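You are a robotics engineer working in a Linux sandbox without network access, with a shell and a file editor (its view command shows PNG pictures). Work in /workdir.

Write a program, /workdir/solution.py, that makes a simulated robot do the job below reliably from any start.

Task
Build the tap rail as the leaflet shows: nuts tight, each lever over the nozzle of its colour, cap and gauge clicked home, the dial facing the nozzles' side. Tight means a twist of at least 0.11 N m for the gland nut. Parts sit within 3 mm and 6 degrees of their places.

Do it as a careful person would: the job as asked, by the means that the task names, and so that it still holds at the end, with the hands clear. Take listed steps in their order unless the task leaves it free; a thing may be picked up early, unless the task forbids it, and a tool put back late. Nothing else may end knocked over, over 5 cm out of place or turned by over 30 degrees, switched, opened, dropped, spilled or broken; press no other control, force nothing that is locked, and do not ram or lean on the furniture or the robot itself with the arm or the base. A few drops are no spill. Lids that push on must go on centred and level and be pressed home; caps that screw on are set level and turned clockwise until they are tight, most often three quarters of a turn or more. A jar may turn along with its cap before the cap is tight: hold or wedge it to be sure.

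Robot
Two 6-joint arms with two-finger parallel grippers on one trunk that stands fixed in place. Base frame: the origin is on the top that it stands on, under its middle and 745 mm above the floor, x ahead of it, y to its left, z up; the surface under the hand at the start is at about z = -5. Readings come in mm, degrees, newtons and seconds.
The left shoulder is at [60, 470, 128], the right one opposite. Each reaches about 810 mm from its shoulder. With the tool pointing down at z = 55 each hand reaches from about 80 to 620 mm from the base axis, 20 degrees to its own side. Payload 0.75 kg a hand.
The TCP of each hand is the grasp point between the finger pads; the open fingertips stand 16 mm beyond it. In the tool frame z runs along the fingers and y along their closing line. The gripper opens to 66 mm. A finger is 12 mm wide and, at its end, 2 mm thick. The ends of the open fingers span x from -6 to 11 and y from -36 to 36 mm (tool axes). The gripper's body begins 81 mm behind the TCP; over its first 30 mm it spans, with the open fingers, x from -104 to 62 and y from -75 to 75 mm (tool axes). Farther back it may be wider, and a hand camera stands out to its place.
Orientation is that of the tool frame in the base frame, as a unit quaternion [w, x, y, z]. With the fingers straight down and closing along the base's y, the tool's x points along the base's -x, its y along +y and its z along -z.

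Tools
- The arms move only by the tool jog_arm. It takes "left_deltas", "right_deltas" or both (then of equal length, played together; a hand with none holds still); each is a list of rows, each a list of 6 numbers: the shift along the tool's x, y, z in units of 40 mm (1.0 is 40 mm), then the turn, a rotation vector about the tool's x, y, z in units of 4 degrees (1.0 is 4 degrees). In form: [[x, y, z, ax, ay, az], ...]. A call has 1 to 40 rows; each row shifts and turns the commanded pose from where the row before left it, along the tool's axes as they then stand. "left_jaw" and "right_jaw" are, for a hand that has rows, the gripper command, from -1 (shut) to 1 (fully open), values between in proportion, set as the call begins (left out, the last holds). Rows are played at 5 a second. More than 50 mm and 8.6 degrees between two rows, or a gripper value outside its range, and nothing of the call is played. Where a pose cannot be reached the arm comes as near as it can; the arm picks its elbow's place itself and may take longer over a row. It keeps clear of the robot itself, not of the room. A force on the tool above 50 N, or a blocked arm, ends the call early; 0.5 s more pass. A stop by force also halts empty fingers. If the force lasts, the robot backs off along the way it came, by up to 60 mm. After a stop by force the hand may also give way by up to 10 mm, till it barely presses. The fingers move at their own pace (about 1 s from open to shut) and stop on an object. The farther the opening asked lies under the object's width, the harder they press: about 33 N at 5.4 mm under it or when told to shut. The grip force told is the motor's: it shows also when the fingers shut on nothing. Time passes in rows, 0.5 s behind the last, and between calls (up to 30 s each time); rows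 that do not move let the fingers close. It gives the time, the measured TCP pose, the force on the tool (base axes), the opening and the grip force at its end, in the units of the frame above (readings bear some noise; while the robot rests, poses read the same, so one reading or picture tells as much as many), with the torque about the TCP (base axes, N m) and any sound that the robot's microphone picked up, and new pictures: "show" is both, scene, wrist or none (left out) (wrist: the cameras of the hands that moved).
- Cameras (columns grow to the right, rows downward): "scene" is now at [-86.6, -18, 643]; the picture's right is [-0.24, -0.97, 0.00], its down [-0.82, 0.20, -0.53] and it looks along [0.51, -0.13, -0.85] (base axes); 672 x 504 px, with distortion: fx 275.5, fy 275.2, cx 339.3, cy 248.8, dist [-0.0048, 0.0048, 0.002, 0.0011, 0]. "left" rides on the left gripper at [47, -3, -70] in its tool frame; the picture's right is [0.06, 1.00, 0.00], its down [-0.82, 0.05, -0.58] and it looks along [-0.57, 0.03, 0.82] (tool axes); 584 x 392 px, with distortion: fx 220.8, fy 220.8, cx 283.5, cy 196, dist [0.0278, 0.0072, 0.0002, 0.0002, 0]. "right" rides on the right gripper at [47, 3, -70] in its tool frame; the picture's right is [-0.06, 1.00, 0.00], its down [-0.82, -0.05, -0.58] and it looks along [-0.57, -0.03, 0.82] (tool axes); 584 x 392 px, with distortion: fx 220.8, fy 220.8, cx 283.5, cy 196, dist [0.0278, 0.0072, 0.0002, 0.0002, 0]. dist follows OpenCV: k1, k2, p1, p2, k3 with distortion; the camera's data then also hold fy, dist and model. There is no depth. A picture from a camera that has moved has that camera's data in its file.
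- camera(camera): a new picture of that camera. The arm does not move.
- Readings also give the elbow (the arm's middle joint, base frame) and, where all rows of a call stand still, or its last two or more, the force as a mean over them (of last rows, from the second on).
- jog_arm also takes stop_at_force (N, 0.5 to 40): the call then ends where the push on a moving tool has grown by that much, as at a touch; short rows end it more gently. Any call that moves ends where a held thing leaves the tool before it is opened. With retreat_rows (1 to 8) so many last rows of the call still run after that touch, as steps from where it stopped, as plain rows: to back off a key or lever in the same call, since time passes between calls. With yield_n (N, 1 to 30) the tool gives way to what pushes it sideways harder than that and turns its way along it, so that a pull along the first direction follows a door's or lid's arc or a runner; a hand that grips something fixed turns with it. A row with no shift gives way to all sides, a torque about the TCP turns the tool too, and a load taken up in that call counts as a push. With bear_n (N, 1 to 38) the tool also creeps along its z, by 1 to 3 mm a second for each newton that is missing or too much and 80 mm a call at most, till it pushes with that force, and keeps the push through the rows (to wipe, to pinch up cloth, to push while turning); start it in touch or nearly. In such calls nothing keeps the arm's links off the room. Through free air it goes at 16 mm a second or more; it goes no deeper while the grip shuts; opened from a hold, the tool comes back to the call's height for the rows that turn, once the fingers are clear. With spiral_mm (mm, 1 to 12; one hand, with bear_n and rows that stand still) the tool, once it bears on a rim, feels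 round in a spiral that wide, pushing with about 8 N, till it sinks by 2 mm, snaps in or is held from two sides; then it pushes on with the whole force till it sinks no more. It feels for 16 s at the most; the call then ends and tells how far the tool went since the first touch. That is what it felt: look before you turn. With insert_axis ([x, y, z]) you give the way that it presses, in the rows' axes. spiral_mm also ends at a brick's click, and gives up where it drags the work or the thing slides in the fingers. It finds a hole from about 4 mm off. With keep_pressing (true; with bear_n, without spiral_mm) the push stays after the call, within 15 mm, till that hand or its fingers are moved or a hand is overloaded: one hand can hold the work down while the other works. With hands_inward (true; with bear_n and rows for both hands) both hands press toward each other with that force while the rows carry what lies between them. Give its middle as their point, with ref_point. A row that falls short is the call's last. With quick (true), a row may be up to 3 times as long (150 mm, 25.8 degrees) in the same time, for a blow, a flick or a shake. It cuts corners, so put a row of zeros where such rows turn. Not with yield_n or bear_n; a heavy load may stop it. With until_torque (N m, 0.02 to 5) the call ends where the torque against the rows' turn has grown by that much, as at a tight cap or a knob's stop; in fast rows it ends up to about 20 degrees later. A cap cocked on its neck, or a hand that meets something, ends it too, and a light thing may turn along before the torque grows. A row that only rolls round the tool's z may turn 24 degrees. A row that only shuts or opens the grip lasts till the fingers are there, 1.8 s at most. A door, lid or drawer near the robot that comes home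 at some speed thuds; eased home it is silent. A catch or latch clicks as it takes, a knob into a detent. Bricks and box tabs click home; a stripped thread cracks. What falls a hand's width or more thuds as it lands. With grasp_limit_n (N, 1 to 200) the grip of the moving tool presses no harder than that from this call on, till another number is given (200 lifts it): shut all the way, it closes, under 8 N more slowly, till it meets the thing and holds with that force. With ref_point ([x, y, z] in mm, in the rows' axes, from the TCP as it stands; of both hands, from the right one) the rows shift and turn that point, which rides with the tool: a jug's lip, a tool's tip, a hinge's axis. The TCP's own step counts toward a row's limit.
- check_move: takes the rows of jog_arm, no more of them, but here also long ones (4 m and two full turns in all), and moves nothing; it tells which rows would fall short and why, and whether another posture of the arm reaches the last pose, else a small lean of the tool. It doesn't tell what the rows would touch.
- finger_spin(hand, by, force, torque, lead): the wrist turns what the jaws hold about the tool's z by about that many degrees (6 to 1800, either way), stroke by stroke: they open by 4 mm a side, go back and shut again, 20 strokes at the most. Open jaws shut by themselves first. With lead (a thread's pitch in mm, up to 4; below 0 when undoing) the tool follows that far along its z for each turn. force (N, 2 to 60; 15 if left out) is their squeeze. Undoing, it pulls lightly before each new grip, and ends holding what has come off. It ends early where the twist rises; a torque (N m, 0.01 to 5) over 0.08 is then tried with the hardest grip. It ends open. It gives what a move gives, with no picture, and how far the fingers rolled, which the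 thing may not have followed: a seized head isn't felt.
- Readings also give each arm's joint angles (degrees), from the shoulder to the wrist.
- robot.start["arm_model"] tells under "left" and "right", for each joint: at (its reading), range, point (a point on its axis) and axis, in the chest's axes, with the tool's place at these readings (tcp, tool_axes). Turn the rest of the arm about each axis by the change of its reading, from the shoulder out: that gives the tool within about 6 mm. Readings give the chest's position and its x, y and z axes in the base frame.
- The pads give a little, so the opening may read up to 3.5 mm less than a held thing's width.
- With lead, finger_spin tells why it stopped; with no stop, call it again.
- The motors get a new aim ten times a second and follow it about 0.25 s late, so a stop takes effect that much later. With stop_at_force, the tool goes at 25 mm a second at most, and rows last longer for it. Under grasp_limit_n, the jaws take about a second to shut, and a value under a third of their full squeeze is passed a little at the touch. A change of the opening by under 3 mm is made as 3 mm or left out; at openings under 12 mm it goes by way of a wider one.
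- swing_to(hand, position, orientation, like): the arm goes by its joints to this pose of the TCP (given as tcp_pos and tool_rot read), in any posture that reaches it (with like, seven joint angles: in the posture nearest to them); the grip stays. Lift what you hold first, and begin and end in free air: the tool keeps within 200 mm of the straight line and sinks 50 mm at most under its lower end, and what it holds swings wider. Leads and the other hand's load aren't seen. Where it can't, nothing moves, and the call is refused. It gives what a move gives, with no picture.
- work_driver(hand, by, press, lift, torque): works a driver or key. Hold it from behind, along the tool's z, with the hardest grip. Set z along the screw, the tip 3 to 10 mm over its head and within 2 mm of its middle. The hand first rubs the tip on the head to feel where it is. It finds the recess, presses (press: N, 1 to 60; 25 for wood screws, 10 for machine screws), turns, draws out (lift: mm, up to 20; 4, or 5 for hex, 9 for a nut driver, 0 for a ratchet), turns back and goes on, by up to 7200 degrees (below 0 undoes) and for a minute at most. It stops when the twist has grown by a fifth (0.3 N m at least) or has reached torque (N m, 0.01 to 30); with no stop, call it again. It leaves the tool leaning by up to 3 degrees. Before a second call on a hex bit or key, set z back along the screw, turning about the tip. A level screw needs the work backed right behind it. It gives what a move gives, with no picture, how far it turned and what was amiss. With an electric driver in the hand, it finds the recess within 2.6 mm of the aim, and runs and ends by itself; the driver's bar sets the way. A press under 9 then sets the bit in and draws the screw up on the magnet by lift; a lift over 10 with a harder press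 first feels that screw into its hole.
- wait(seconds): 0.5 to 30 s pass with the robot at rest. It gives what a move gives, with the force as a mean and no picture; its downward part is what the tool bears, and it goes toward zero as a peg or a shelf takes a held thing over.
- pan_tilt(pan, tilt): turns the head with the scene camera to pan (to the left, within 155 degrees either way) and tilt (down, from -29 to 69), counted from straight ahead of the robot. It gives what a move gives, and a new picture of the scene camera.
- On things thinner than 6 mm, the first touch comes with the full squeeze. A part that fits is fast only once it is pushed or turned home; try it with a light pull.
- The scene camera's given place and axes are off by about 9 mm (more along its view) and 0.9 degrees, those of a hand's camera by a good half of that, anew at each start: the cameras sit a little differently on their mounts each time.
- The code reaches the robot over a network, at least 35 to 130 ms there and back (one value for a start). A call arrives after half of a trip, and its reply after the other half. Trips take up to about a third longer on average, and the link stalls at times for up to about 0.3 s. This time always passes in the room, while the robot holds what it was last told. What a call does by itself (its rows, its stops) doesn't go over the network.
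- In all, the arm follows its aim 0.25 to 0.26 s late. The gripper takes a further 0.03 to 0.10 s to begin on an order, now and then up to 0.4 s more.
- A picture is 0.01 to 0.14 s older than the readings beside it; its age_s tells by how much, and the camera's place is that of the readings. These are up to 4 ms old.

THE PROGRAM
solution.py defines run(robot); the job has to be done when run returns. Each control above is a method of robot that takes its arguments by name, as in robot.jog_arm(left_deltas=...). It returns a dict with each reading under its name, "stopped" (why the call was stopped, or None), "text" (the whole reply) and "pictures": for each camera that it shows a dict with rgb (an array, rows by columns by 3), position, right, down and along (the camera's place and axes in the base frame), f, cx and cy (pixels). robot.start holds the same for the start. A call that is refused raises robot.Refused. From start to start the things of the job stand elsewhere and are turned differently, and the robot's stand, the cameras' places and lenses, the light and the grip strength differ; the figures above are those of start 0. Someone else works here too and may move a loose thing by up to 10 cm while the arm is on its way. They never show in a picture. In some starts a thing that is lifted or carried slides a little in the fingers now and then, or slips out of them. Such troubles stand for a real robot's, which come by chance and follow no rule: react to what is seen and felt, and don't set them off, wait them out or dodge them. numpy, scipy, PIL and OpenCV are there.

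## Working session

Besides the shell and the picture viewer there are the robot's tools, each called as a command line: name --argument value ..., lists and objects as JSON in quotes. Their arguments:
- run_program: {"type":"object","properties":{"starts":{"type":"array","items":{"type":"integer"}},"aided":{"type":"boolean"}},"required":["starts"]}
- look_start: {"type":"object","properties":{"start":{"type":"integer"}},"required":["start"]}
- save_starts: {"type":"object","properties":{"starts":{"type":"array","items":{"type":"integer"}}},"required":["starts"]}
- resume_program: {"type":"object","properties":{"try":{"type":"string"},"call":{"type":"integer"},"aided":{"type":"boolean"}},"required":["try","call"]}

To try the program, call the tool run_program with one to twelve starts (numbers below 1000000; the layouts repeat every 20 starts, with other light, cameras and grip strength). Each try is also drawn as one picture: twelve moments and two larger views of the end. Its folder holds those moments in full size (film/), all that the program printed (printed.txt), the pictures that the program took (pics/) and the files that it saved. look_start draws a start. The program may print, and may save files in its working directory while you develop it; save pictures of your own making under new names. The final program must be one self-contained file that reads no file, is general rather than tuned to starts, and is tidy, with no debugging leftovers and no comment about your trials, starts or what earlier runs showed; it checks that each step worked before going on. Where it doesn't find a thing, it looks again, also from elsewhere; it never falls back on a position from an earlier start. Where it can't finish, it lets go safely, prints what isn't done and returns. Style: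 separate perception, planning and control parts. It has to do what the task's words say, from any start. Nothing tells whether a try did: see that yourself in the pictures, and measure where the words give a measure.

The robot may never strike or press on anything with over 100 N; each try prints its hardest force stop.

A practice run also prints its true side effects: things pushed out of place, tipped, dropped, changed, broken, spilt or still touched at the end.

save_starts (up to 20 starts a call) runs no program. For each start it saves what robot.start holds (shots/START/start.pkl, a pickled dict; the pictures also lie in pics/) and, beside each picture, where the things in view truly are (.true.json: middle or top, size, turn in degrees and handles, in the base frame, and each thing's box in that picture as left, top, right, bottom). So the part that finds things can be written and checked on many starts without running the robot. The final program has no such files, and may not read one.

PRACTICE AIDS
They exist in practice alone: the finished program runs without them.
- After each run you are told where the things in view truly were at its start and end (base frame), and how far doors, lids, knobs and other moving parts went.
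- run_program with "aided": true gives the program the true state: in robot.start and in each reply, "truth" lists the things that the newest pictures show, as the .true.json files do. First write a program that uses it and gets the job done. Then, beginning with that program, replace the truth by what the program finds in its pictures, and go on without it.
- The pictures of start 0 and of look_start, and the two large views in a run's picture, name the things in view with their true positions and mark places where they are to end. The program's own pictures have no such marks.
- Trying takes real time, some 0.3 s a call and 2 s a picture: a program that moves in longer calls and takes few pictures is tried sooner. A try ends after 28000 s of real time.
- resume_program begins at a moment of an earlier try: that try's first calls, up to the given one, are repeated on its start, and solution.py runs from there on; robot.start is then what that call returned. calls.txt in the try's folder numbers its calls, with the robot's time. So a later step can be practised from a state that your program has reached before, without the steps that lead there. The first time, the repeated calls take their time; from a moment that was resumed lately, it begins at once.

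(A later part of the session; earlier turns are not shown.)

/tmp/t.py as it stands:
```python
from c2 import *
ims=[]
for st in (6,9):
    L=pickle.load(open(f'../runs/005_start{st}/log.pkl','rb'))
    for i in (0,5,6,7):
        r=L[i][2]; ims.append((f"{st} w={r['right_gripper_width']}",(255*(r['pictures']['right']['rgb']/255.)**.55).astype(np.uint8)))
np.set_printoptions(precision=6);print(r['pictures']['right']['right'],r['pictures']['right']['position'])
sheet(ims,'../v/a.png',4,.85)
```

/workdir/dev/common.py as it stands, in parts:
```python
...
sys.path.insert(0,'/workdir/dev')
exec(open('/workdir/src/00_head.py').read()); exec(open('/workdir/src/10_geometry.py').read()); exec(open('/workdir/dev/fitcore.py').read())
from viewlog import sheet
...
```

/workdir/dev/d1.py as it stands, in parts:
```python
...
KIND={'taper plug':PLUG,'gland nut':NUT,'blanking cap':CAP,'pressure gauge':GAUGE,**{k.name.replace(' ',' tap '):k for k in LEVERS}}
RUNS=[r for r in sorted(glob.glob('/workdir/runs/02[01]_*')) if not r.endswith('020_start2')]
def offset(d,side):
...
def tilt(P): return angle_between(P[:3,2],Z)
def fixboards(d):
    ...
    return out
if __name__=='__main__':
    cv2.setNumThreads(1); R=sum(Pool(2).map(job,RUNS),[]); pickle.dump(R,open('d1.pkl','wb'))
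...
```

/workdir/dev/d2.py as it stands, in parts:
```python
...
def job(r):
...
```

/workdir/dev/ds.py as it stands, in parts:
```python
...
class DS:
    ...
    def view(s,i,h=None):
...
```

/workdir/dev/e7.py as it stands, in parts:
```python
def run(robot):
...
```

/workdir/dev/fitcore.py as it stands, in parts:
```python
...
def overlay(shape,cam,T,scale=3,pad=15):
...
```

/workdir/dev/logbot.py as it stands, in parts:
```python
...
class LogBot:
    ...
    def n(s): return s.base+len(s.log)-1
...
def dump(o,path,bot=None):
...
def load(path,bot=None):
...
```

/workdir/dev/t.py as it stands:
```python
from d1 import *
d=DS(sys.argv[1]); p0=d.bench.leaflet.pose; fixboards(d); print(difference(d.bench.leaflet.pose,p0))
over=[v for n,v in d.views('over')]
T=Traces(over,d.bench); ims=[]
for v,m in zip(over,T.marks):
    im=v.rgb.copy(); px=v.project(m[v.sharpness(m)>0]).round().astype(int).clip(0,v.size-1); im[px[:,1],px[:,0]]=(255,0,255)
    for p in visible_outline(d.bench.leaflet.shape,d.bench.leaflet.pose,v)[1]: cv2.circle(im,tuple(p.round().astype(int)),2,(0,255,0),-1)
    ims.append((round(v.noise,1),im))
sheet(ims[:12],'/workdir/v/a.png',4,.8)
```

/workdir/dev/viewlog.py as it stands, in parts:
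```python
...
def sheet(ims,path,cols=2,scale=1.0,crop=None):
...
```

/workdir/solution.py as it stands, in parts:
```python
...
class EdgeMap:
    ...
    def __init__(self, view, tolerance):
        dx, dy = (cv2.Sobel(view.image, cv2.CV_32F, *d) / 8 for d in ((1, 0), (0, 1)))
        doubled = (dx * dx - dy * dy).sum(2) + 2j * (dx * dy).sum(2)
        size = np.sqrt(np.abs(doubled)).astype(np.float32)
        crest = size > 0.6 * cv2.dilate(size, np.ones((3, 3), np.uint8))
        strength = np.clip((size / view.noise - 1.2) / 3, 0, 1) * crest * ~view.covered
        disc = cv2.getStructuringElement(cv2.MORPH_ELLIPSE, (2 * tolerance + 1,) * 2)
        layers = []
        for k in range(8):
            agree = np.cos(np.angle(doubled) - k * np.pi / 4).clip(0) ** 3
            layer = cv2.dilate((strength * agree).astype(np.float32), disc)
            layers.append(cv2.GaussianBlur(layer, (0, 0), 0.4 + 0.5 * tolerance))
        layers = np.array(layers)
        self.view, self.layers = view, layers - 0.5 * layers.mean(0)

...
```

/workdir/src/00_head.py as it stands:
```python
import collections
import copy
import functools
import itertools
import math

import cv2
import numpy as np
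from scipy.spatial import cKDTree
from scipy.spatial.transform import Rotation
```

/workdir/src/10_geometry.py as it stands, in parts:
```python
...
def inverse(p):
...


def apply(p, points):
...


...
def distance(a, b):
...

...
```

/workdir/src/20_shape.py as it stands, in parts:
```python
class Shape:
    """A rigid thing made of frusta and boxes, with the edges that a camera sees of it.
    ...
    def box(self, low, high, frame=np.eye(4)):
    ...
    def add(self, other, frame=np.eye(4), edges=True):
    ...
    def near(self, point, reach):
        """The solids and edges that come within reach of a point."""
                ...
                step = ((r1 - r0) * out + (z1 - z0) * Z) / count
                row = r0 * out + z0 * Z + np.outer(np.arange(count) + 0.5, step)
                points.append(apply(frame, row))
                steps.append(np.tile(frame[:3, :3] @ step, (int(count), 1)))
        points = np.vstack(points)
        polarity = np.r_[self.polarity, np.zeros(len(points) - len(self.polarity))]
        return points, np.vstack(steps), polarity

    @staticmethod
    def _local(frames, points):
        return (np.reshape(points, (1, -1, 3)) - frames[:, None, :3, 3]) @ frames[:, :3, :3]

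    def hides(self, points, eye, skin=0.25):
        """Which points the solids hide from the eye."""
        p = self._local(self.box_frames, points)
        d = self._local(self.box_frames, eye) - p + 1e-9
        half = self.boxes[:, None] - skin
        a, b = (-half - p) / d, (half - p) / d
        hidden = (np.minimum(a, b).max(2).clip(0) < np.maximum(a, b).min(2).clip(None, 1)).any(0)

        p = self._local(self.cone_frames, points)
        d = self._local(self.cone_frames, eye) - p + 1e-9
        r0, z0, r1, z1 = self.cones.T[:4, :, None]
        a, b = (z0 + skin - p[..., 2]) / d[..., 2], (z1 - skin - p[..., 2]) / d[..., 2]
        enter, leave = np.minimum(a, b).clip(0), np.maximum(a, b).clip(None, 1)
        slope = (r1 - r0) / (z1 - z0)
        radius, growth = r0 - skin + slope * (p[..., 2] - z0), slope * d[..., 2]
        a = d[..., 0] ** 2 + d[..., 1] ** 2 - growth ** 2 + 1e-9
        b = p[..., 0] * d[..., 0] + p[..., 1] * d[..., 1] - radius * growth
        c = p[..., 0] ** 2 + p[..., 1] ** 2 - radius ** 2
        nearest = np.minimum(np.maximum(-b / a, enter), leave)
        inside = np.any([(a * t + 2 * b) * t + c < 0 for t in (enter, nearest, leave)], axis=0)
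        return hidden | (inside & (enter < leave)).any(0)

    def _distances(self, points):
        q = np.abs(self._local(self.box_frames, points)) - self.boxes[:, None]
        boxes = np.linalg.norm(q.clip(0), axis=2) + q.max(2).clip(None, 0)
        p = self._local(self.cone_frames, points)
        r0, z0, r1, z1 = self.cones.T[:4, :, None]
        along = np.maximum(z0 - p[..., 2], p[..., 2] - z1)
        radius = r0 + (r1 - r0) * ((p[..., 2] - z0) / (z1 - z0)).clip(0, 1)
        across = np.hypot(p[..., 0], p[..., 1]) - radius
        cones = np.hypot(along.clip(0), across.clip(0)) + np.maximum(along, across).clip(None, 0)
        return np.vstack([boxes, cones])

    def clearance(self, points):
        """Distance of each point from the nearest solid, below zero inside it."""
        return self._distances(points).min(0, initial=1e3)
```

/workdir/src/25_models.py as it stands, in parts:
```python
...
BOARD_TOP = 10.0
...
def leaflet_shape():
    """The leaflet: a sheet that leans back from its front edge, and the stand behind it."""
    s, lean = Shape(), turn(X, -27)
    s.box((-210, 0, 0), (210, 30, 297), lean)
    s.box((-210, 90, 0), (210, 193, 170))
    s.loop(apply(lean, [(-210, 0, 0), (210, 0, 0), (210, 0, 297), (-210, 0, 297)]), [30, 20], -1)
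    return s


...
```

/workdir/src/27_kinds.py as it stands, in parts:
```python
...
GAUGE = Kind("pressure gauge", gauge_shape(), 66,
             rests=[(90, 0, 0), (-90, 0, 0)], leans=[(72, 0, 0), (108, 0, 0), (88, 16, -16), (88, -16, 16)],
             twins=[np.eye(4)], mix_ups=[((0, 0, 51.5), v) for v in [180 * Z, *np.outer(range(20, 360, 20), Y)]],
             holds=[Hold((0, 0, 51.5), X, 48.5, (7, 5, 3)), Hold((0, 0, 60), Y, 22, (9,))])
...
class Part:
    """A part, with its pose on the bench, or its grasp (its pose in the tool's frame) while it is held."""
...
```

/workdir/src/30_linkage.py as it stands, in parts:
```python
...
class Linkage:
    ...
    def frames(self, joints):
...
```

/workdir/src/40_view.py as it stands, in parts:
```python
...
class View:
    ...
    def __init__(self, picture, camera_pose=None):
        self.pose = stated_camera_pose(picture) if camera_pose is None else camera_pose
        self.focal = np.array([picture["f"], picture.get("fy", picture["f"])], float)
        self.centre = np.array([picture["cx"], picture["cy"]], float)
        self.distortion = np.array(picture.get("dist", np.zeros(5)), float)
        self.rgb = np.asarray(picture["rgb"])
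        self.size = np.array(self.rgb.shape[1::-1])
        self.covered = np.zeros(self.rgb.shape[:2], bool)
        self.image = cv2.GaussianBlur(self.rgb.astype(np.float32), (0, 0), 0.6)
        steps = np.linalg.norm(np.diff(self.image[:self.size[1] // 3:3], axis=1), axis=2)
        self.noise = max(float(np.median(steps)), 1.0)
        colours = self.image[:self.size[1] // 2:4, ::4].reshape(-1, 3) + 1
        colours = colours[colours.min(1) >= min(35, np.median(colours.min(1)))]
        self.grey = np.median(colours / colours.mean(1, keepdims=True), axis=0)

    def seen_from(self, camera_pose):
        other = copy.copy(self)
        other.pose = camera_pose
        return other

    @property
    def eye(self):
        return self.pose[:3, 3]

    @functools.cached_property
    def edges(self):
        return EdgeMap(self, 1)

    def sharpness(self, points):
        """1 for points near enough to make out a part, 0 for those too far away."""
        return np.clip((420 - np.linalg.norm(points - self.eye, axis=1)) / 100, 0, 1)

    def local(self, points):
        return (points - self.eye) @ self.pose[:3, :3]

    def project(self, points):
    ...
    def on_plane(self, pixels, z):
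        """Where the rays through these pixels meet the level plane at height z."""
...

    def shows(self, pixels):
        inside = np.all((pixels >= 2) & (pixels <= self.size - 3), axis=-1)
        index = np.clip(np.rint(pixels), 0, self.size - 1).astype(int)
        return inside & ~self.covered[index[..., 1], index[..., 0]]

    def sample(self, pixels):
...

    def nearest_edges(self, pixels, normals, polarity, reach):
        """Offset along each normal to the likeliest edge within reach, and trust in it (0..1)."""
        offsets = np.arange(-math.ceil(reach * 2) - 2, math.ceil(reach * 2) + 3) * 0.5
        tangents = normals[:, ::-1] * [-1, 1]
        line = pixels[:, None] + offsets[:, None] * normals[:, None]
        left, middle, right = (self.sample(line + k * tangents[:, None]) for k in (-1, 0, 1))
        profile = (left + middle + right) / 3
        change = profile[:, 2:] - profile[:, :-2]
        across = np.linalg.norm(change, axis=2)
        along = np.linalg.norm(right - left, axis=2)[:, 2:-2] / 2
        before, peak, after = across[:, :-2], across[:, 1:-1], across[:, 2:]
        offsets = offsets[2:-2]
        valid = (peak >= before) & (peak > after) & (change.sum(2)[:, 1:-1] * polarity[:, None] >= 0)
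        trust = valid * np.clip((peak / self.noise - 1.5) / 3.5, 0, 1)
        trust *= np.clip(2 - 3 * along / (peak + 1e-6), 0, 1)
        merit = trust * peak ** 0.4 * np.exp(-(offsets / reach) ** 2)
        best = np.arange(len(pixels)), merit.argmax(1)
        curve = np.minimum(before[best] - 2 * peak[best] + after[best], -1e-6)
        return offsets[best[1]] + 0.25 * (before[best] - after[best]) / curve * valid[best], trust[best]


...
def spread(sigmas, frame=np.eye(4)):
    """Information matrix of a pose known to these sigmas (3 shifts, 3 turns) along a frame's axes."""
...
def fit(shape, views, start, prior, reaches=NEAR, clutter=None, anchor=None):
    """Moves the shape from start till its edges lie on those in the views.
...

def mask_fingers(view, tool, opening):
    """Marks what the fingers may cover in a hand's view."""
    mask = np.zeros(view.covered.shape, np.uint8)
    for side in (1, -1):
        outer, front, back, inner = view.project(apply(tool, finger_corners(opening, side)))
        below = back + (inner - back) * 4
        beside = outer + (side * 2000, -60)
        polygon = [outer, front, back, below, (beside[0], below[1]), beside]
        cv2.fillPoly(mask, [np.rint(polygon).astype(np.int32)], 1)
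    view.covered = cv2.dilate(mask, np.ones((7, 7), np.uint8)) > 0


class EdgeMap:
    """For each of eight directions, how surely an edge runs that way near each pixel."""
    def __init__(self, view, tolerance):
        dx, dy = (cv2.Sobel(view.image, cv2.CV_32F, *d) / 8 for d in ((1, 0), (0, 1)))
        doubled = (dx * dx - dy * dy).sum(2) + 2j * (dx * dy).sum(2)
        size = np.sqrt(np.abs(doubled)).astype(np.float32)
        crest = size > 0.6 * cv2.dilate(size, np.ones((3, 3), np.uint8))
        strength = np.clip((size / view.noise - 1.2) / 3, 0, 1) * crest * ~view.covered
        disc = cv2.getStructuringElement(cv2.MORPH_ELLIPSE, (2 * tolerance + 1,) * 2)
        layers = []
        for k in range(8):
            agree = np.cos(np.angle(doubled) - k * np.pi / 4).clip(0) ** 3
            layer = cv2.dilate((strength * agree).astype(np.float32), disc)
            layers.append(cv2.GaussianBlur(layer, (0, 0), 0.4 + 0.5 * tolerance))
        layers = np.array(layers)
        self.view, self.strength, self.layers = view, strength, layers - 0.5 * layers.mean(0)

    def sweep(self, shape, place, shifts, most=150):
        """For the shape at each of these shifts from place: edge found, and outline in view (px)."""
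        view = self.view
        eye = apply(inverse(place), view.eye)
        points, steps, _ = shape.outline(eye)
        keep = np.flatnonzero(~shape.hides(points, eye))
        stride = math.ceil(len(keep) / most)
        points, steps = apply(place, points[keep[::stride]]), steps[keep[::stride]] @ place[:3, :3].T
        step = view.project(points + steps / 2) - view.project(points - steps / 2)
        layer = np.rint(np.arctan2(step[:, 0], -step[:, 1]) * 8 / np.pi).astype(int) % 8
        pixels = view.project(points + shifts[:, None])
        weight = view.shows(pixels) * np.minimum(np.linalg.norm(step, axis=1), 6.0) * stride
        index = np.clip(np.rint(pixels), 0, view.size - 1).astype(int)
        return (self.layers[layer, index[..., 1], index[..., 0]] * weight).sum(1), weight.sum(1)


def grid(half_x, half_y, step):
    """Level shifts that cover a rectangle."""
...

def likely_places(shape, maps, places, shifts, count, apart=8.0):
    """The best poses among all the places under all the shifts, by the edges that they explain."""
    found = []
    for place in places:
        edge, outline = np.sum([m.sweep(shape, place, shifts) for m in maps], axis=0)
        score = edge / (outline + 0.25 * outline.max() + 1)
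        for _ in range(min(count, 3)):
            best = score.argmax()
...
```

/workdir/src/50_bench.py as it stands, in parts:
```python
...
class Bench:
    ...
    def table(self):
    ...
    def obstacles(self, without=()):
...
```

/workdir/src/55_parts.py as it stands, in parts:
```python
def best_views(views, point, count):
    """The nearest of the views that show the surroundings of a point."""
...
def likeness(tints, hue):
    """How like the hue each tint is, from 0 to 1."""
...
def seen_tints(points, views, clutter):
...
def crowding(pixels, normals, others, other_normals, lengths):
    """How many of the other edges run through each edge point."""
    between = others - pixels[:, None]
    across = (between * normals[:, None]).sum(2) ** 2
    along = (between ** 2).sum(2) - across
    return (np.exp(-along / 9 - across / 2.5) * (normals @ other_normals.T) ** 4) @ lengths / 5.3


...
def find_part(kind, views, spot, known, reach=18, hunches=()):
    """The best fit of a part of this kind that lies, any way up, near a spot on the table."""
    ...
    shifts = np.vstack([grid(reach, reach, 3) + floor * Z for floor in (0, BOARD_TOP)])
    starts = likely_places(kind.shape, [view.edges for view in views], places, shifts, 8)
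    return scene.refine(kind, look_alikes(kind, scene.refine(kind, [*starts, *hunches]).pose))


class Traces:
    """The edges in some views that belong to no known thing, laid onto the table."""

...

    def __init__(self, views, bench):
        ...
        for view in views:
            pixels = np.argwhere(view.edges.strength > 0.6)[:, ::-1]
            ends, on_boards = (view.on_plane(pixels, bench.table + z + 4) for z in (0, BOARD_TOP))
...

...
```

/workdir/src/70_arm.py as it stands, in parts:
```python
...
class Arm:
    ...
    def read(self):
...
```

View /workdir/v/a.png

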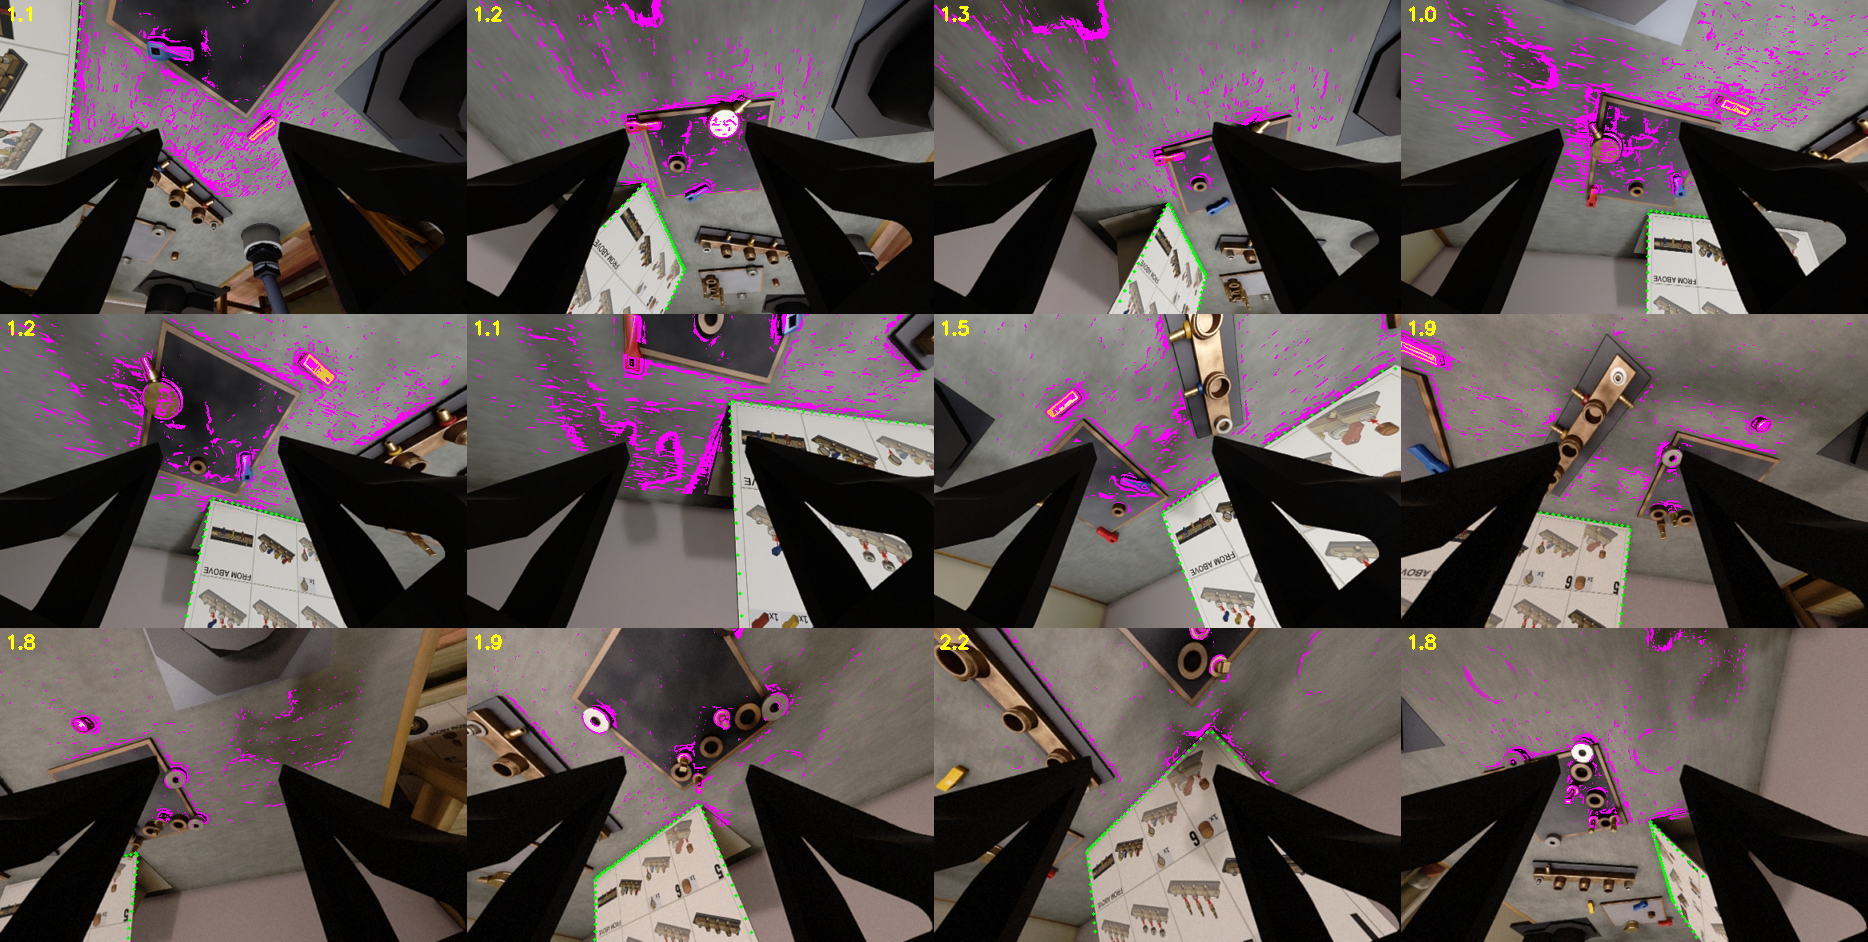

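```bash
cd /workdir && python - <<'EOF'
p='/workdir/src/40_view.py'; s=open(p).read()
s=s.replace('''    def nearest_edges(''','''    def grain(self, colours):
        """How much such colours change from pixel to pixel by noise and by the texture of things."""
        return np.hypot(self.noise, 0.008 * colours.sum(-1))

    def nearest_edges(''')
s=s.replace("np.clip((peak / self.noise - 1.5) / 3.5, 0, 1)","np.clip((peak / self.grain(profile[:, 2:-2]) - 1.5) / 3.5, 0, 1)")
s=s.replace('''        strength = np.clip((size / view.noise - 1.2) / 3, 0, 1) * crest * ~view.covered
''','''        self.contrast = size / view.grain(view.image) * crest * ~view.covered
        strength = np.clip((self.contrast - 1.2) / 3, 0, 1)
''').replace("self.view, self.strength, self.layers = view, strength, layers","self.view, self.layers = view, layers")
open(p,'w').write(s)
p='/workdir/src/55_parts.py'; s=open(p).read()
s=s.replace("view.edges.strength > 0.6","view.edges.contrast > 5")
open(p,'w').write(s)
EOF
cd dev; export OMP_NUM_THREADS=1; python t.py 020_start1;  time python d2.py 1 4 6 13 | sed 's/np.float64//g'
```

```text
[-10.81  -5.64  -3.26   0.     0.    -0.61]
== 0_start4 101s n=11 tries=17
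  MISSED taper plug [365. 403.  27.] 0 []
  FALSE yellow lever [525. 214.  -5.] 0.58 25
  len [182, 164, 162, 130, 111, 103, 103, 87, 67, 67, 66, 63, 51, 44, 35, 35, 34] q [(0.66), (0.59), (0.58), (0.54)]
== 0_start1 119s n=13 tries=19
  FALSE gland nut [ 572. -292.   14.] 0.43 30
  FALSE gland nut [ 595. -306.   17.] 0.42 48
  len [134, 117, 103, 101, 99, 88, 73, 73, 63, 54, 49, 41, 38, 38, 36, 34, 33, 33, 32] q [(0.56), (0.54), (0.43), (0.42)]
== 0_start6 104s n=11 tries=17
  MISSED taper plug [487. 216.  11.] 58 [(120, [('tap', (0.31), (0.55), 67), ('gla', (0.61), (0.21), -21), ('bla', (0.23), (0.35), 9), ('pre', (0.31), (0.04), -82), ('red', (0.07), (0.42), 29), ('yel', (0.24), (0.61), 87)])]
  FALSE yellow lever [489. 222.  12.] 0.61 87
  len [139, 127, 120, 105, 103, 88, 80, 72, 71, 58, 54, 52, 48, 47, 46, 38, 35] q [(0.66), (0.65), (0.61), (0.57)]
board turned [0.37, 0.63, 0.37, 0.73]
== _start13 103s n=13 tries=19
  MISSED pressure gauge [ 474. -316.   11.] 90 [(70, [('tap', (0.69), (0.28), -5), ('gla', (0.24), (0.1), -95), ('bla', (0.34), (0.22), -28), ('pre', (0.7), (0.69), 295), ('red', (0.05), (0.01), -88), ('yel', (0.61), (0.12), -52)])]
  FALSE pressure gauge [ 464. -293.   13.] 0.69 295
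  FALSE gland nut [ 597. -174.    7.] 0.54 23
  FALSE gland nut [255. -94.  15.] 0.43 43
  len [150, 121, 118, 112, 94, 92, 80, 74, 70, 55, 38, 35, 27, 25, 25, 24, 23, 22, 22] q [(0.69), (0.62), (0.54), (0.43)]
real	3m43.410s
user	7m7.636s
sys	0m0.541s
```

View /workdir/v/a.png

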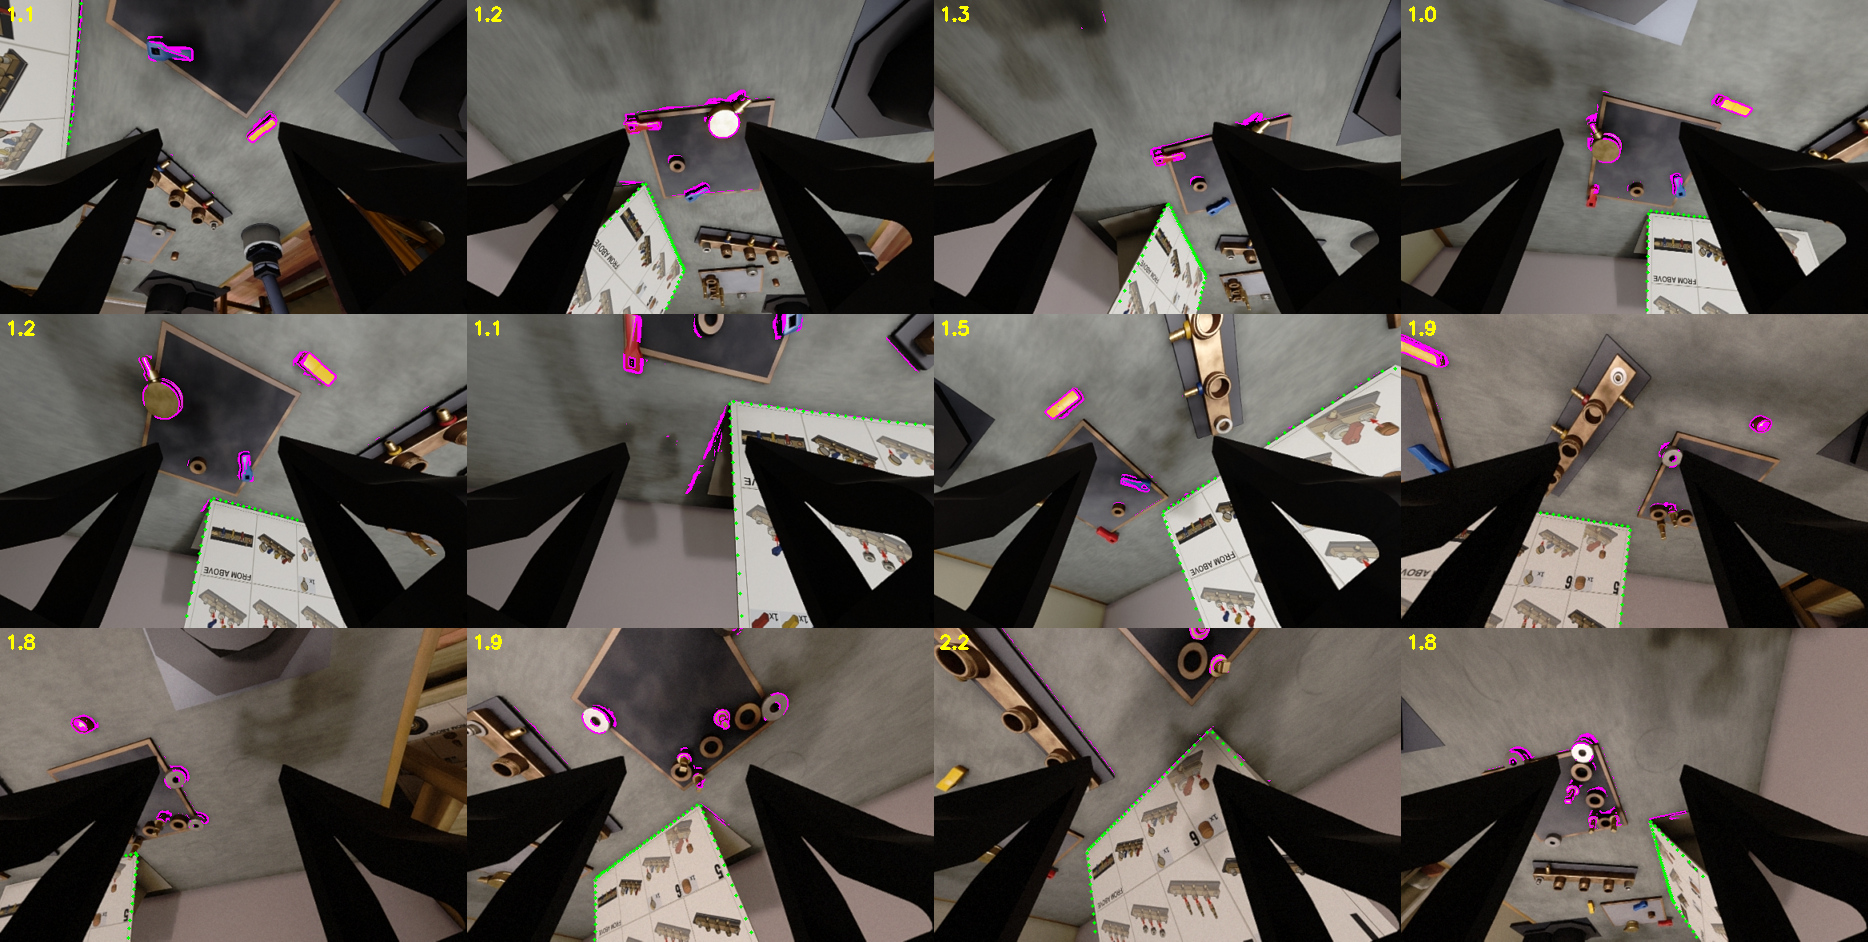

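```bash
cd /workdir/dev && cat > t2.py <<'EOF'
from d2 import *
import cProfile,pstats
cv2.setNumThreads(1)
cProfile.run("job(RUNS[0])",'/tmp/p'); pstats.Stats('/tmp/p').sort_stats('cumtime').print_stats(28)
EOF
export OMP_NUM_THREADS=1; python t2.py | cut -c1-150 | tail -34
```

```text
   Ordered by: cumulative time
   List reduced from 363 to 28 due to restriction <28>

   ncalls  tottime  percall  cumtime  percall filename:lineno(function)
        1    0.000    0.000  126.994  126.994 {built-in method builtins.exec}
        1    0.001    0.001  126.994  126.994 <string>:1(<module>)
        1    0.002    0.002  126.993  126.993 /workdir/dev/d2.py:3(job)
        1    0.004    0.004  125.925  125.925 /workdir/src/55_parts.py:130(detect)
       92    0.020    0.000  122.224    1.329 /workdir/src/55_parts.py:83(find_part)
       92    0.336    0.004   66.179    0.719 /workdir/src/40_view.py:225(likely_places)
    25197   13.131    0.001   65.208    0.003 /workdir/src/40_view.py:203(sweep)
      184    0.007    0.000   55.632    0.302 /workdir/src/55_parts.py:64(refine)
     2186    0.016    0.000   55.377    0.025 /workdir/src/55_parts.py:60(fitted)
     2195    0.847    0.000   34.401    0.016 /workdir/src/40_view.py:149(fit)
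    40128    0.694    0.000   31.148    0.001 /workdir/src/40_view.py:131(match_edges)
   176638   16.701    0.000   23.635    0.000 /workdir/src/40_view.py:50(project)
    46962    1.388    0.000   22.108    0.000 /workdir/src/40_view.py:116(visible_outline)
    79174    6.928    0.000   21.950    0.000 /workdir/src/40_view.py:69(shows)
     2186    0.149    0.000   21.518    0.010 /workdir/src/55_parts.py:42(judge)
  1287831   20.520    0.000   20.520    0.000 {method 'reduce' of 'numpy.ufunc' objects}
    13116   11.005    0.001   14.935    0.001 /workdir/src/55_parts.py:24(crowding)
   124933    6.968    0.000   13.448    0.000 /workdir/src/20_shape.py:93(hides)
  1082743    0.364    0.000   10.299    0.000 {method 'clip' of 'numpy.ndarray' objects}
    46686    3.644    0.000   10.086    0.000 /workdir/src/40_view.py:87(nearest_edges)
    72159    3.008    0.000    7.749    0.000 /workdir/src/20_shape.py:70(outline)
   218939    0.101    0.000    6.151    0.000 {method 'sum' of 'numpy.ndarray' objects}
```

```bash
cd /workdir && python - <<'EOF'
p='/workdir/src/40_view.py'; s=open(p).read()
s=s.replace('''        self.covered = np.zeros(self.rgb.shape[:2], bool)
''','''        self.covered = np.ones(self.rgb.shape[:2], bool)
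        self.covered[2:-2, 2:-2] = False
''')
s=s.replace('''    def shows(self, pixels):
        inside = np.all((pixels >= 2) & (pixels <= self.size - 3), axis=-1)
        index = np.clip(np.rint(pixels), 0, self.size - 1).astype(int)
        return inside & ~self.covered[index[..., 1], index[..., 0]]
''','''    def index(self, pixels):
        """The number of the nearest pixel, counted row by row."""
        columns, rows = ((pixels[..., k] + 0.5).clip(0, self.size[k] - 1).astype(np.int32) for k in (0, 1))
        return rows * int(self.size[0]) + columns

    def shows(self, pixels):
        return ~self.covered.take(self.index(pixels))
''')
s=s.replace("view.covered = cv2.dilate(mask, np.ones((7, 7), np.uint8)) > 0","view.covered |= cv2.dilate(mask, np.ones((7, 7), np.uint8)) > 0")
s=s.replace('''        pixels = view.project(points + shifts[:, None])
        weight = view.shows(pixels) * np.minimum(np.linalg.norm(step, axis=1), 6.0) * stride
        index = np.clip(np.rint(pixels), 0, view.size - 1).astype(int)
        return (self.layers[layer, index[..., 1], index[..., 0]] * weight).sum(1), weight.sum(1)
''','''        around = view.project(np.vstack([points.mean(0), points]) + np.array([0 * X, X, Y, Z])[:, None])
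        around = (around[:, 1:] - around[:, :1]).reshape(4, -1)
        pixels = (around[0] + shifts @ (around[1:] - around[0])).reshape(len(shifts), -1, 2)
        index = view.index(pixels + view.project(points.mean(0) + shifts)[:, None])
        weight = np.minimum(np.linalg.norm(step, axis=1), 6.0) * stride
        return self.layers.take(index + layer * view.covered.size) @ weight, ~view.covered.take(index) @ weight
''')
s=s.replace("self.view, self.layers = view, layers - 0.5 * layers.mean(0)","self.layers = (layers - 0.5 * layers.mean(0)) * ~view.covered")
s=s.replace('''    def sweep(self, shape, place, shifts, most=150):
        """For the shape at each of these shifts from place: edge found, and outline in view (px)."""
        view = self.view
''','''    def sweep(self, view, shape, place, shifts, most=150):
        """For the shape at each of these shifts from place: edge found, and outline in view (px)."""
''')
s=s.replace("def likely_places(shape, maps, places, shifts, count, apart=8.0):","def likely_places(shape, views, places, shifts, count, tolerance=1, apart=8.0):")
s=s.replace("[m.sweep(shape, place, shifts) for m in maps]","[view.edges(tolerance).sweep(view, shape, place, shifts) for view in views]")
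s=s.replace('''    @functools.cached_property
    def edges(self):
        return EdgeMap(self, 1)
''','''    def edges(self, tolerance):
        if tolerance not in self.edge_maps:
            self.edge_maps[tolerance] = EdgeMap(self, tolerance)
        return self.edge_maps[tolerance]
''').replace('''axis=0)

    def seen_from''','''axis=0)
        self.edge_maps = {}

    def seen_from''')
open(p,'w').write(s)
p='/workdir/src/20_shape.py'; s=open(p).read()
a=s.index('    @staticmethod')
s=s[:a]+'''    @staticmethod
    def _local(frames, points):
        """The points' x, y and z in each of the frames."""
        axes = frames[:, :3, :3].transpose(2, 0, 1)
        return axes @ np.reshape(points, (-1, 3)).T - (axes * frames[:, :3, 3]).sum(2, keepdims=True)

    def hides(self, points, eye, skin=0.25):
        """Which points the solids, less their skin, hide from the eye."""
        p = self._local(self.box_frames, np.vstack([points, eye]))
        p, d = p[..., :-1], p[..., -1:] - p[..., :-1] + 1e-9
        half = self.boxes.T[..., None] - skin
        a, b = (-half - p) / d, (half - p) / d
        hidden = (np.minimum(a, b).max(0, initial=0) < np.maximum(a, b).min(0, initial=1)).any(0)

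        p = self._local(self.cone_frames, np.vstack([points, eye]))
        p, d = p[..., :-1], p[..., -1:] - p[..., :-1] + 1e-9
        r0, z0, r1, z1 = self.cones.T[:4, :, None]
        a, b = (z0 + skin - p[2]) / d[2], (z1 - skin - p[2]) / d[2]
        enter, leave = np.maximum(np.minimum(a, b), 0), np.minimum(np.maximum(a, b), 1)
        slope = (r1 - r0) / (z1 - z0)
        radius, growth = r0 - skin + slope * (p[2] - z0), slope * d[2]
        a = d[0] ** 2 + d[1] ** 2 - growth ** 2 + 1e-9
        b = p[0] * d[0] + p[1] * d[1] - radius * growth
        c = p[0] ** 2 + p[1] ** 2 - radius ** 2
        t = np.array([enter, np.minimum(np.maximum(-b / a, enter), leave), leave])
        return hidden | (((a * t + 2 * b) * t + c < 0).any(0) & (enter < leave) & (z1 - z0 > 2 * skin)).any(0)

    def _distances(self, points):
        q = np.abs(self._local(self.box_frames, points)) - self.boxes.T[..., None]
        boxes = np.sqrt((np.maximum(q, 0) ** 2).sum(0)) + np.minimum(q.max(0), 0)
        x, y, z = self._local(self.cone_frames, points)
        r0, z0, r1, z1 = self.cones.T[:4, :, None]
        radius = r0 + (r1 - r0) * ((z - z0) / (z1 - z0)).clip(0, 1)
        q = np.array([np.maximum(z0 - z, z - z1), np.sqrt(x * x + y * y) - radius])
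        return np.vstack([boxes, np.sqrt((np.maximum(q, 0) ** 2).sum(0)) + np.minimum(q.max(0), 0)])

    def clearance(self, points):
        """Distance of each point from the nearest solid, below zero inside it."""
        return self._distances(points).min(0, initial=1e3)
'''
open(p,'w').write(s)
p='/workdir/src/55_parts.py'; s=open(p).read()
s=s.replace('''    between = others - pixels[:, None]
    across = (between * normals[:, None]).sum(2) ** 2
    along = (between ** 2).sum(2) - across
    return (np.exp(-along / 9 - across / 2.5) * (normals @ other_normals.T) ** 4) @ lengths / 5.3
''','''    across, along = (way @ others.T - (way * pixels).sum(1)[:, None] for way in (normals, normals[:, ::-1] * [-1, 1]))
    nearness = np.maximum(1 - (along / 4.5) ** 2 - (across / 2.5) ** 2, 0) * (normals @ other_normals.T) ** 2
    return nearness ** 2 @ lengths / 4.8
''').replace("[view.edges for view in views], places","views, places").replace("view.edges.contrast","view.edges(1).contrast")
open(p,'w').write(s)
p='/workdir/src/00_head.py'; s=open(p).read()
s=s.replace('import functools\n','')
open(p,'w').write(s)
p='/workdir/src/25_models.py'; s=open(p).read()
s=s.replace("s.box((-210, 90, 0), (210, 193, 170))","s.box((-215, 90, 0), (215, 193, 170))")
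open(p,'w').write(s)
EOF
cd dev; export OMP_NUM_THREADS=1; python t2.py | cut -c1-130 | grep -v nix | tail -32
```

```text
         42852665 function calls (42852659 primitive calls) in 66.785 seconds

   Ordered by: cumulative time
   List reduced from 365 to 28 due to restriction <28>

   ncalls  tottime  percall  cumtime  percall filename:lineno(function)
        1    0.000    0.000   66.806   66.806 {built-in method builtins.exec}
        1    0.003    0.003   66.806   66.806 <string>:1(<module>)
        1    0.002    0.002   66.803   66.803 /workdir/dev/d2.py:3(job)
        1    0.004    0.004   65.601   65.601 /workdir/src/55_parts.py:129(detect)
       93    0.019    0.000   61.940    0.666 /workdir/src/55_parts.py:82(find_part)
      186    0.007    0.000   41.115    0.221 /workdir/src/55_parts.py:63(refine)
     2208    0.016    0.000   40.854    0.019 /workdir/src/55_parts.py:59(fitted)
     2217    0.881    0.000   34.308    0.015 /workdir/src/40_view.py:155(fit)
    40524    0.713    0.000   30.914    0.001 /workdir/src/40_view.py:137(match_edges)
    47427    1.442    0.000   21.160    0.000 /workdir/src/40_view.py:122(visible_outline)
       93    0.292    0.003   20.399    0.219 /workdir/src/40_view.py:232(likely_places)
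    25275    6.541    0.000   19.486    0.001 /workdir/src/40_view.py:209(sweep)
   126031    6.852    0.000   11.626    0.000 /workdir/src/20_shape.py:95(hides)
    47148    3.773    0.000   10.499    0.000 /workdir/src/40_view.py:93(nearest_edges)
   203143    4.942    0.000    7.799    0.000 /workdir/src/40_view.py:53(project)
    72702    2.978    0.000    7.557    0.000 /workdir/src/20_shape.py:70(outline)
     2208    0.143    0.000    7.172    0.003 /workdir/src/55_parts.py:41(judge)
  1480475    5.371    0.000    5.371    0.000 {method 'reduce' of 'numpy.ufunc' objects}
   188592    1.131    0.000    2.663    0.000 /workdir/src/40_view.py:98(<genexpr>)
       19    1.980    0.104    2.479    0.130 /workdir/src/55_parts.py:111(strongest)
   256702    1.525    0.000    2.459    0.000 /workdir/src/20_shape.py:89(_local)
   431559    0.161    0.000    2.244    0.000 {method 'sum' of 'numpy.ndarray' objects}
    79783    0.373    0.000    2.164    0.000 /workdir/src/40_view.py:72(index)
   239349    0.867    0.000    1.791    0.000 /workdir/src/40_view.py:74(<genexpr>)
```

```bash
cd /workdir && python - <<'EOF'
p='/workdir/src/55_parts.py'; s=open(p).read()
a=s.index('class Traces')
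s=s[:a]+'''def identify(kinds, views, spot, known):
    """The finding of whichever of these kinds lies at a spot on the table, or None."""
    views = best_views(views, spot + 18 * Z, 3)
    tints = seen_tints(spot + grid(24, 24, 3) + 18 * Z, views[:1], known.near(spot, 70))
    shares = {kind: likeness(tints, kind.hue).mean() for kind in kinds}
    likely = [kind for kind in kinds if views and (kind is GAUGE or shares[kind] > 0.02)
              and shares[kind] == max(shares[other] for other in kinds if other.shape is kind.shape)]
    findings = [find_part(kind, views, spot, known) for kind in likely]
    DBG.append([(f.kind.name[:3], round(shares[f.kind], 2), round(f.quality, 2), round(f.merit)) for f in findings])
    return max((f for f in findings if f.quality > 0.42 and f.merit > 40), key=lambda f: f.merit, default=None)


class Traces:
    """The edges and colours in some views that belong to no known thing, laid onto the table."""

    HEIGHT = 20

    def __init__(self, views, bench):
        self.spots = apply(bench.frame, grid(340, 660, 6)) + self.HEIGHT * Z
        self.tree, self.views, self.marks = cKDTree(self.spots), views, []
        self.seen, self.tried = np.zeros(len(self.spots)), np.zeros(len(self.spots), bool)
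        known = bench.obstacles()
        for view in views:
            edges, lattice = view.edges(1), np.argwhere(~view.covered[::2, ::2])[:, ::-1] * 2
            sharp, coloured = edges.contrast > 4.5, lattice[np.abs(view.tints(lattice)) > 0.35]
            pixels = np.vstack([np.argwhere(sharp)[:, ::-1], coloured, view.centre])
            ends, on_boards = (view.on_plane(pixels, bench.table + z + 4) for z in (0, BOARD_TOP))
            for board in bench.boards.values():
                inside = np.all(np.abs(apply(inverse(board.pose), on_boards)[:, :2]) < (88, 98), axis=1)
                ends[inside] = on_boards[inside]
            bare = ~known.hides(ends, view.eye, skin=-3.5)
            self.marks.append((ends[bare], np.r_[edges.direction[sharp], np.zeros(len(coloured) + 1)][bare]))
            self.seen += view.shows(view.project(self.spots)) * view.sharpness(self.spots)

    def strongest(self):
        """The untried spot with the most marks around it, and their amount; a straight line hardly counts."""
        sums = np.zeros((3, len(self.spots)))
        for view, (ends, directions) in zip(self.views, self.marks):
            marks = ends + (view.eye - ends) * ((self.spots[0, 2] - ends[:, 2:]) / (view.eye[2] - ends[:, 2:]))
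            pairs = self.tree.sparse_distance_matrix(cKDTree(marks), 32, output_type="ndarray")
            size = view.sharpness(marks) * np.linalg.norm(marks - view.eye, axis=1) / view.focal[0] / 3
            weight, direction = size[pairs["j"]] * (1 - (pairs["v"] / 32) ** 2), directions[pairs["j"]]
            sums += [np.bincount(pairs["i"], weight * v, len(self.spots)) for v in (1, direction.real, direction.imag)]
        amount = (sums[0] - 0.9 * np.hypot(*sums[1:])) * ~self.tried / (self.seen + 0.5)
        best = amount.argmax()
        self.tried |= np.linalg.norm(self.spots - self.spots[best], axis=1) < 22
        return self.spots[best] - self.HEIGHT * Z, amount[best]

    def explain(self, part):
        solid = Shape().add(part.shape, part.pose)
        for k, (view, (ends, directions)) in enumerate(zip(self.views, self.marks)):
            bare = ~solid.hides(ends, view.eye, skin=-4.5)
            self.marks[k] = ends[bare], directions[bare]
DBG=[]
'''
open(p,'w').write(s)
p='/workdir/src/40_view.py'; s=open(p).read()
s=s.replace('''        strength = np.clip((self.contrast - 1.2) / 3, 0, 1)
''','''        self.direction = doubled / (np.abs(doubled) + 1e-6)
        strength = np.clip((self.contrast - 1.2) / 3, 0, 1)
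''')
s=s.replace('''def mask_fingers(''','''def anchored(view, known):
    """The view with its camera's pose corrected by the known things that it shows."""
    seen = Shape().add(known, inverse(view.pose))
    found = fit(seen, [view], view.pose, spread([1.5, 1.5, 1.5, 0.4, 0.4, 0.4]))
    return view.seen_from(view.pose @ inverse(found.pose) @ view.pose)


def mask_fingers(''')
open(p,'w').write(s)
EOF
cd dev; cat > d2.py <<'EOF'
from d1 import *
import c2
def job(r):
    d=DS(r); fixboards(d); t0=time.time(); DBG.clear(); F=[]; log=[]; S=d.bench.obstacles()
    for side in('right','left'):
        over=[anchored(v,S) for n,v in d.views('over',side)+d.views('board',side)]; O=offset(d,side); cl=d.views('close',side)
        T=Traces(over,d.bench); fails=0
        while fails<2:
            spot,am=T.strongest()
            if am<8: break
            cv=[anchored(v,S) for n,v in cl if distance(apply(O,n[3]['centre'])[:2],spot[:2])<30][:1]
            f=identify(list(KIND.values()),over+cv,spot,d.bench.obstacles()); log.append((spot,am,DBG[-1],f is not None))
            if f is None: fails+=1; continue
            F.append(f); p=Part(f.kind,f.pose); d.bench.parts.append(p); T.explain(p)
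    dt=time.time()-t0; out=[f'== {r[-8:]} {dt:.0f}s n={len(F)}']; used=set()
    for t in d.truth:
        if t['name'] not in KIND: continue
        side='left' if t['centre'][1]>0 else 'right'; k=KIND[t['name']]; c=apply(offset(d,side),t['centre'])
        m=[i for i,f in enumerate(F) if f.kind is k and distance(apply(f.pose,k.middle),c)<8]; used|=set(m)
        if not m: out.append(f"  MISSED {t['name']} {c.round()} {t['tilt']} {[ (round(l),x) for s,l,x,_ in log if distance(s[:2],c[:2])<35]}")
        else:
            x=F[m[0]]; e=(tilt(x.pose) if 'lever' not in k.name else min(tilt(x.pose),180-tilt(x.pose)))-t['tilt']
            if abs(e)>5: out.append(f"  TILT {t['name']} {t['tilt']} {e:.0f}")
    for i,f in enumerate(F):
        if i not in used: out.append(f'  FALSE {f.kind.name} {apply(f.pose,f.kind.middle).round()} {f.quality:.2f} {f.merit:.0f}')
    out[0]+=' '+' '.join(str(round(l))+'x'*(not ok) for s,l,x,ok in log)+' q '+str(sorted((round(f.quality,2),round(f.merit)) for f in F)[:2])
    print('\n'.join(out).replace('np.float64',''),flush=True); return r,log,[(f.kind.name,)+f[1:] for f in F],{k:b.pose for k,b in d.bench.boards.items()},d.bench.leaflet.pose
if __name__=='__main__':
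    cv2.setNumThreads(1); R=Pool(2).map(job,[r for r in RUNS if len(sys.argv)<2 or r.split('start')[-1] in sys.argv[1:]],1); pickle.dump(R,open('d2.pkl','wb'))
EOF
export OMP_NUM_THREADS=1; time python d2.py
```

```text
== 0_start4 40s n=11 197 174 147 105 27x 26x 210 103 92 61 60 59 27 10x q [((0.64), 242), ((0.72), 198)]
== 0_start1 45s n=12 164 140 119 104 53x 43 26x 135 89 65 64 58 47 31 14x 13x q [((0.43), 58), ((0.63), 162)]
  TILT blanking cap 0 5
  FALSE gland nut [ 598. -305.   16.] 0.43 58
== 0_start6 43s n=11 194 121 111 94 30x 25x 128 115 110 106 80 56 43 18x 16x q [((0.58), 254), ((0.68), 162)]
== _start10 46s n=12 218 152 89 74 14x 10x 111 111 96 72 62 55 49 14 9x q [((0.67), 150), ((0.67), 240)]
== _start11 44s n=11 241 137 112 108 28x 18x 111 107 105 101 100 55 37 21x 18x q [((0.67), 165), ((0.72), 245)]
board turned [0.37, 0.63, 0.37, 0.73]
== _start13 38s n=11 165 139 118 87 19x 19x 119 118 118 106 54 53 51 8x q [((0.69), 276), ((0.73), 239)]
== _start14 44s n=12 190 184 147 137 33x 27 21x 115 96 89 85 83 53 33 q [((0.43), 43), ((0.45), 102)]
  FALSE gland nut [ 550. -182.   11.] 0.43 43
== _start18 44s n=11 174 168 149 111 28x 27x 115 106 82 76 46 43x 36 36 28x q [((0.61), 228), ((0.61), 245)]
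== _start22 45s n=11 147 135 100 50 29x 20x 153 137 111 99 72 66 61 22x 17x q [((0.68), 176), ((0.7), 304)]
== _start23 45s n=11 207 194 153 91 29x 26x 94 92 82 73 69 65 56x 55 26x q [((0.42), 162), ((0.51), 146)]
  TILT pressure gauge 83 7
== _start27 44s n=10 185 169 97 95 40x 30x 118 90 89 85 66 62 16x 12x q [((0.57), 233), ((0.7), 282)]
  MISSED taper plug [406. 215.  29.] 0 []
  MISSED pressure gauge [ 234. -280.   13.] 90 [(97, [('tap', (0.43), (0.05), -142), ('gla', (0.51), (0.2), -95), ('bla', (0.16), (0.02), -111), ('pre', (0.45), (0.57), 233), ('yel', (0.44), (-0.0), -120)])]
  FALSE pressure gauge [ 227. -303.   12.] 0.57 233
== _start29 44s n=13 163 147 138 94 35 17 14x 12x 175 113 112 94 87 78 64 9x q [((0.54), 70), ((0.63), 58)]
  FALSE yellow lever [ 600. -214.   -6.] 0.63 58
  FALSE pressure gauge [ 441. -146.    7.] 0.54 70
== 1_start5 38s n=11 201 166 100 93 28x 24x 133 105 87 84 73 62 21 q [((0.64), 177), ((0.67), 254)]
== _start36 41s n=11 189 163 149 140 29x 24x 193 142 91 89 61 54 54 9x q [((0.46), 71), ((0.74), 200)]
  MISSED taper plug [375. 278.  32.] 0 [(54, [('tap', (0.2), (0.46), 71), ('gla', (0.72), (0.22), -37), ('bla', (0.12), (0.22), -21), ('pre', (0.21), (-0.09), -210), ('yel', (0.2), (0.04), -82)])]
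  FALSE taper plug [381. 276.  21.] 0.46 71
== 1_start8 41s n=11 169 146 122 85 20x 19x 151 116 105 105 93 78 62 10x 9x q [((0.65), 219), ((0.66), 386)]
real	5m48.855s
user	10m49.970s
sys	0m2.015s
```

```bash
cd /workdir/dev && cat > d2v.py <<'EOF'
from d1 import *
R={x[0].split('start')[-1]:x for x in pickle.load(open('d2.pkl','rb'))}; ims=[]; K={k.name:k for k in KIND.values()}
for st,xy in eval(sys.argv[1]):
    r,log,F,B,Lf=R[str(st)]; d=DS(r); side='left' if xy[1]>0 else 'right'
    for k in B: d.bench.boards[k].pose=B[k]
    d.bench.leaflet.pose=Lf; S=d.bench.obstacles(); O=offset(d,side)
    f=min(F,key=lambda f:distance(apply(f[1],K[f[0]].middle)[:2],xy)); k=K[f[0]]
    vs=[v for n,v in d.views('over',side)+d.views('board',side)]+[v for n,v in d.views('close',side) if distance(apply(O,n[3]['centre'])[:2],xy)<30][:1]
    for v in (best_views(vs,np.r_[xy,15.],3)*3)[:3]: ims.append((f'{st} {f[2]:.2f}',overlay(k.shape,anchored(v,S),f[1],size=300,pad=25)))
sheet(ims,'/workdir/v/a.png',6)
EOF
python d2v.py "[(27,(234,-280)),(23,(235,-130)),(27,(406,215)),(36,(375,278)),(29,(441,-146)),(29,(600,-214)),(1,(598,-305)),(14,(550,-182))]"
```

```text
(no output)
```

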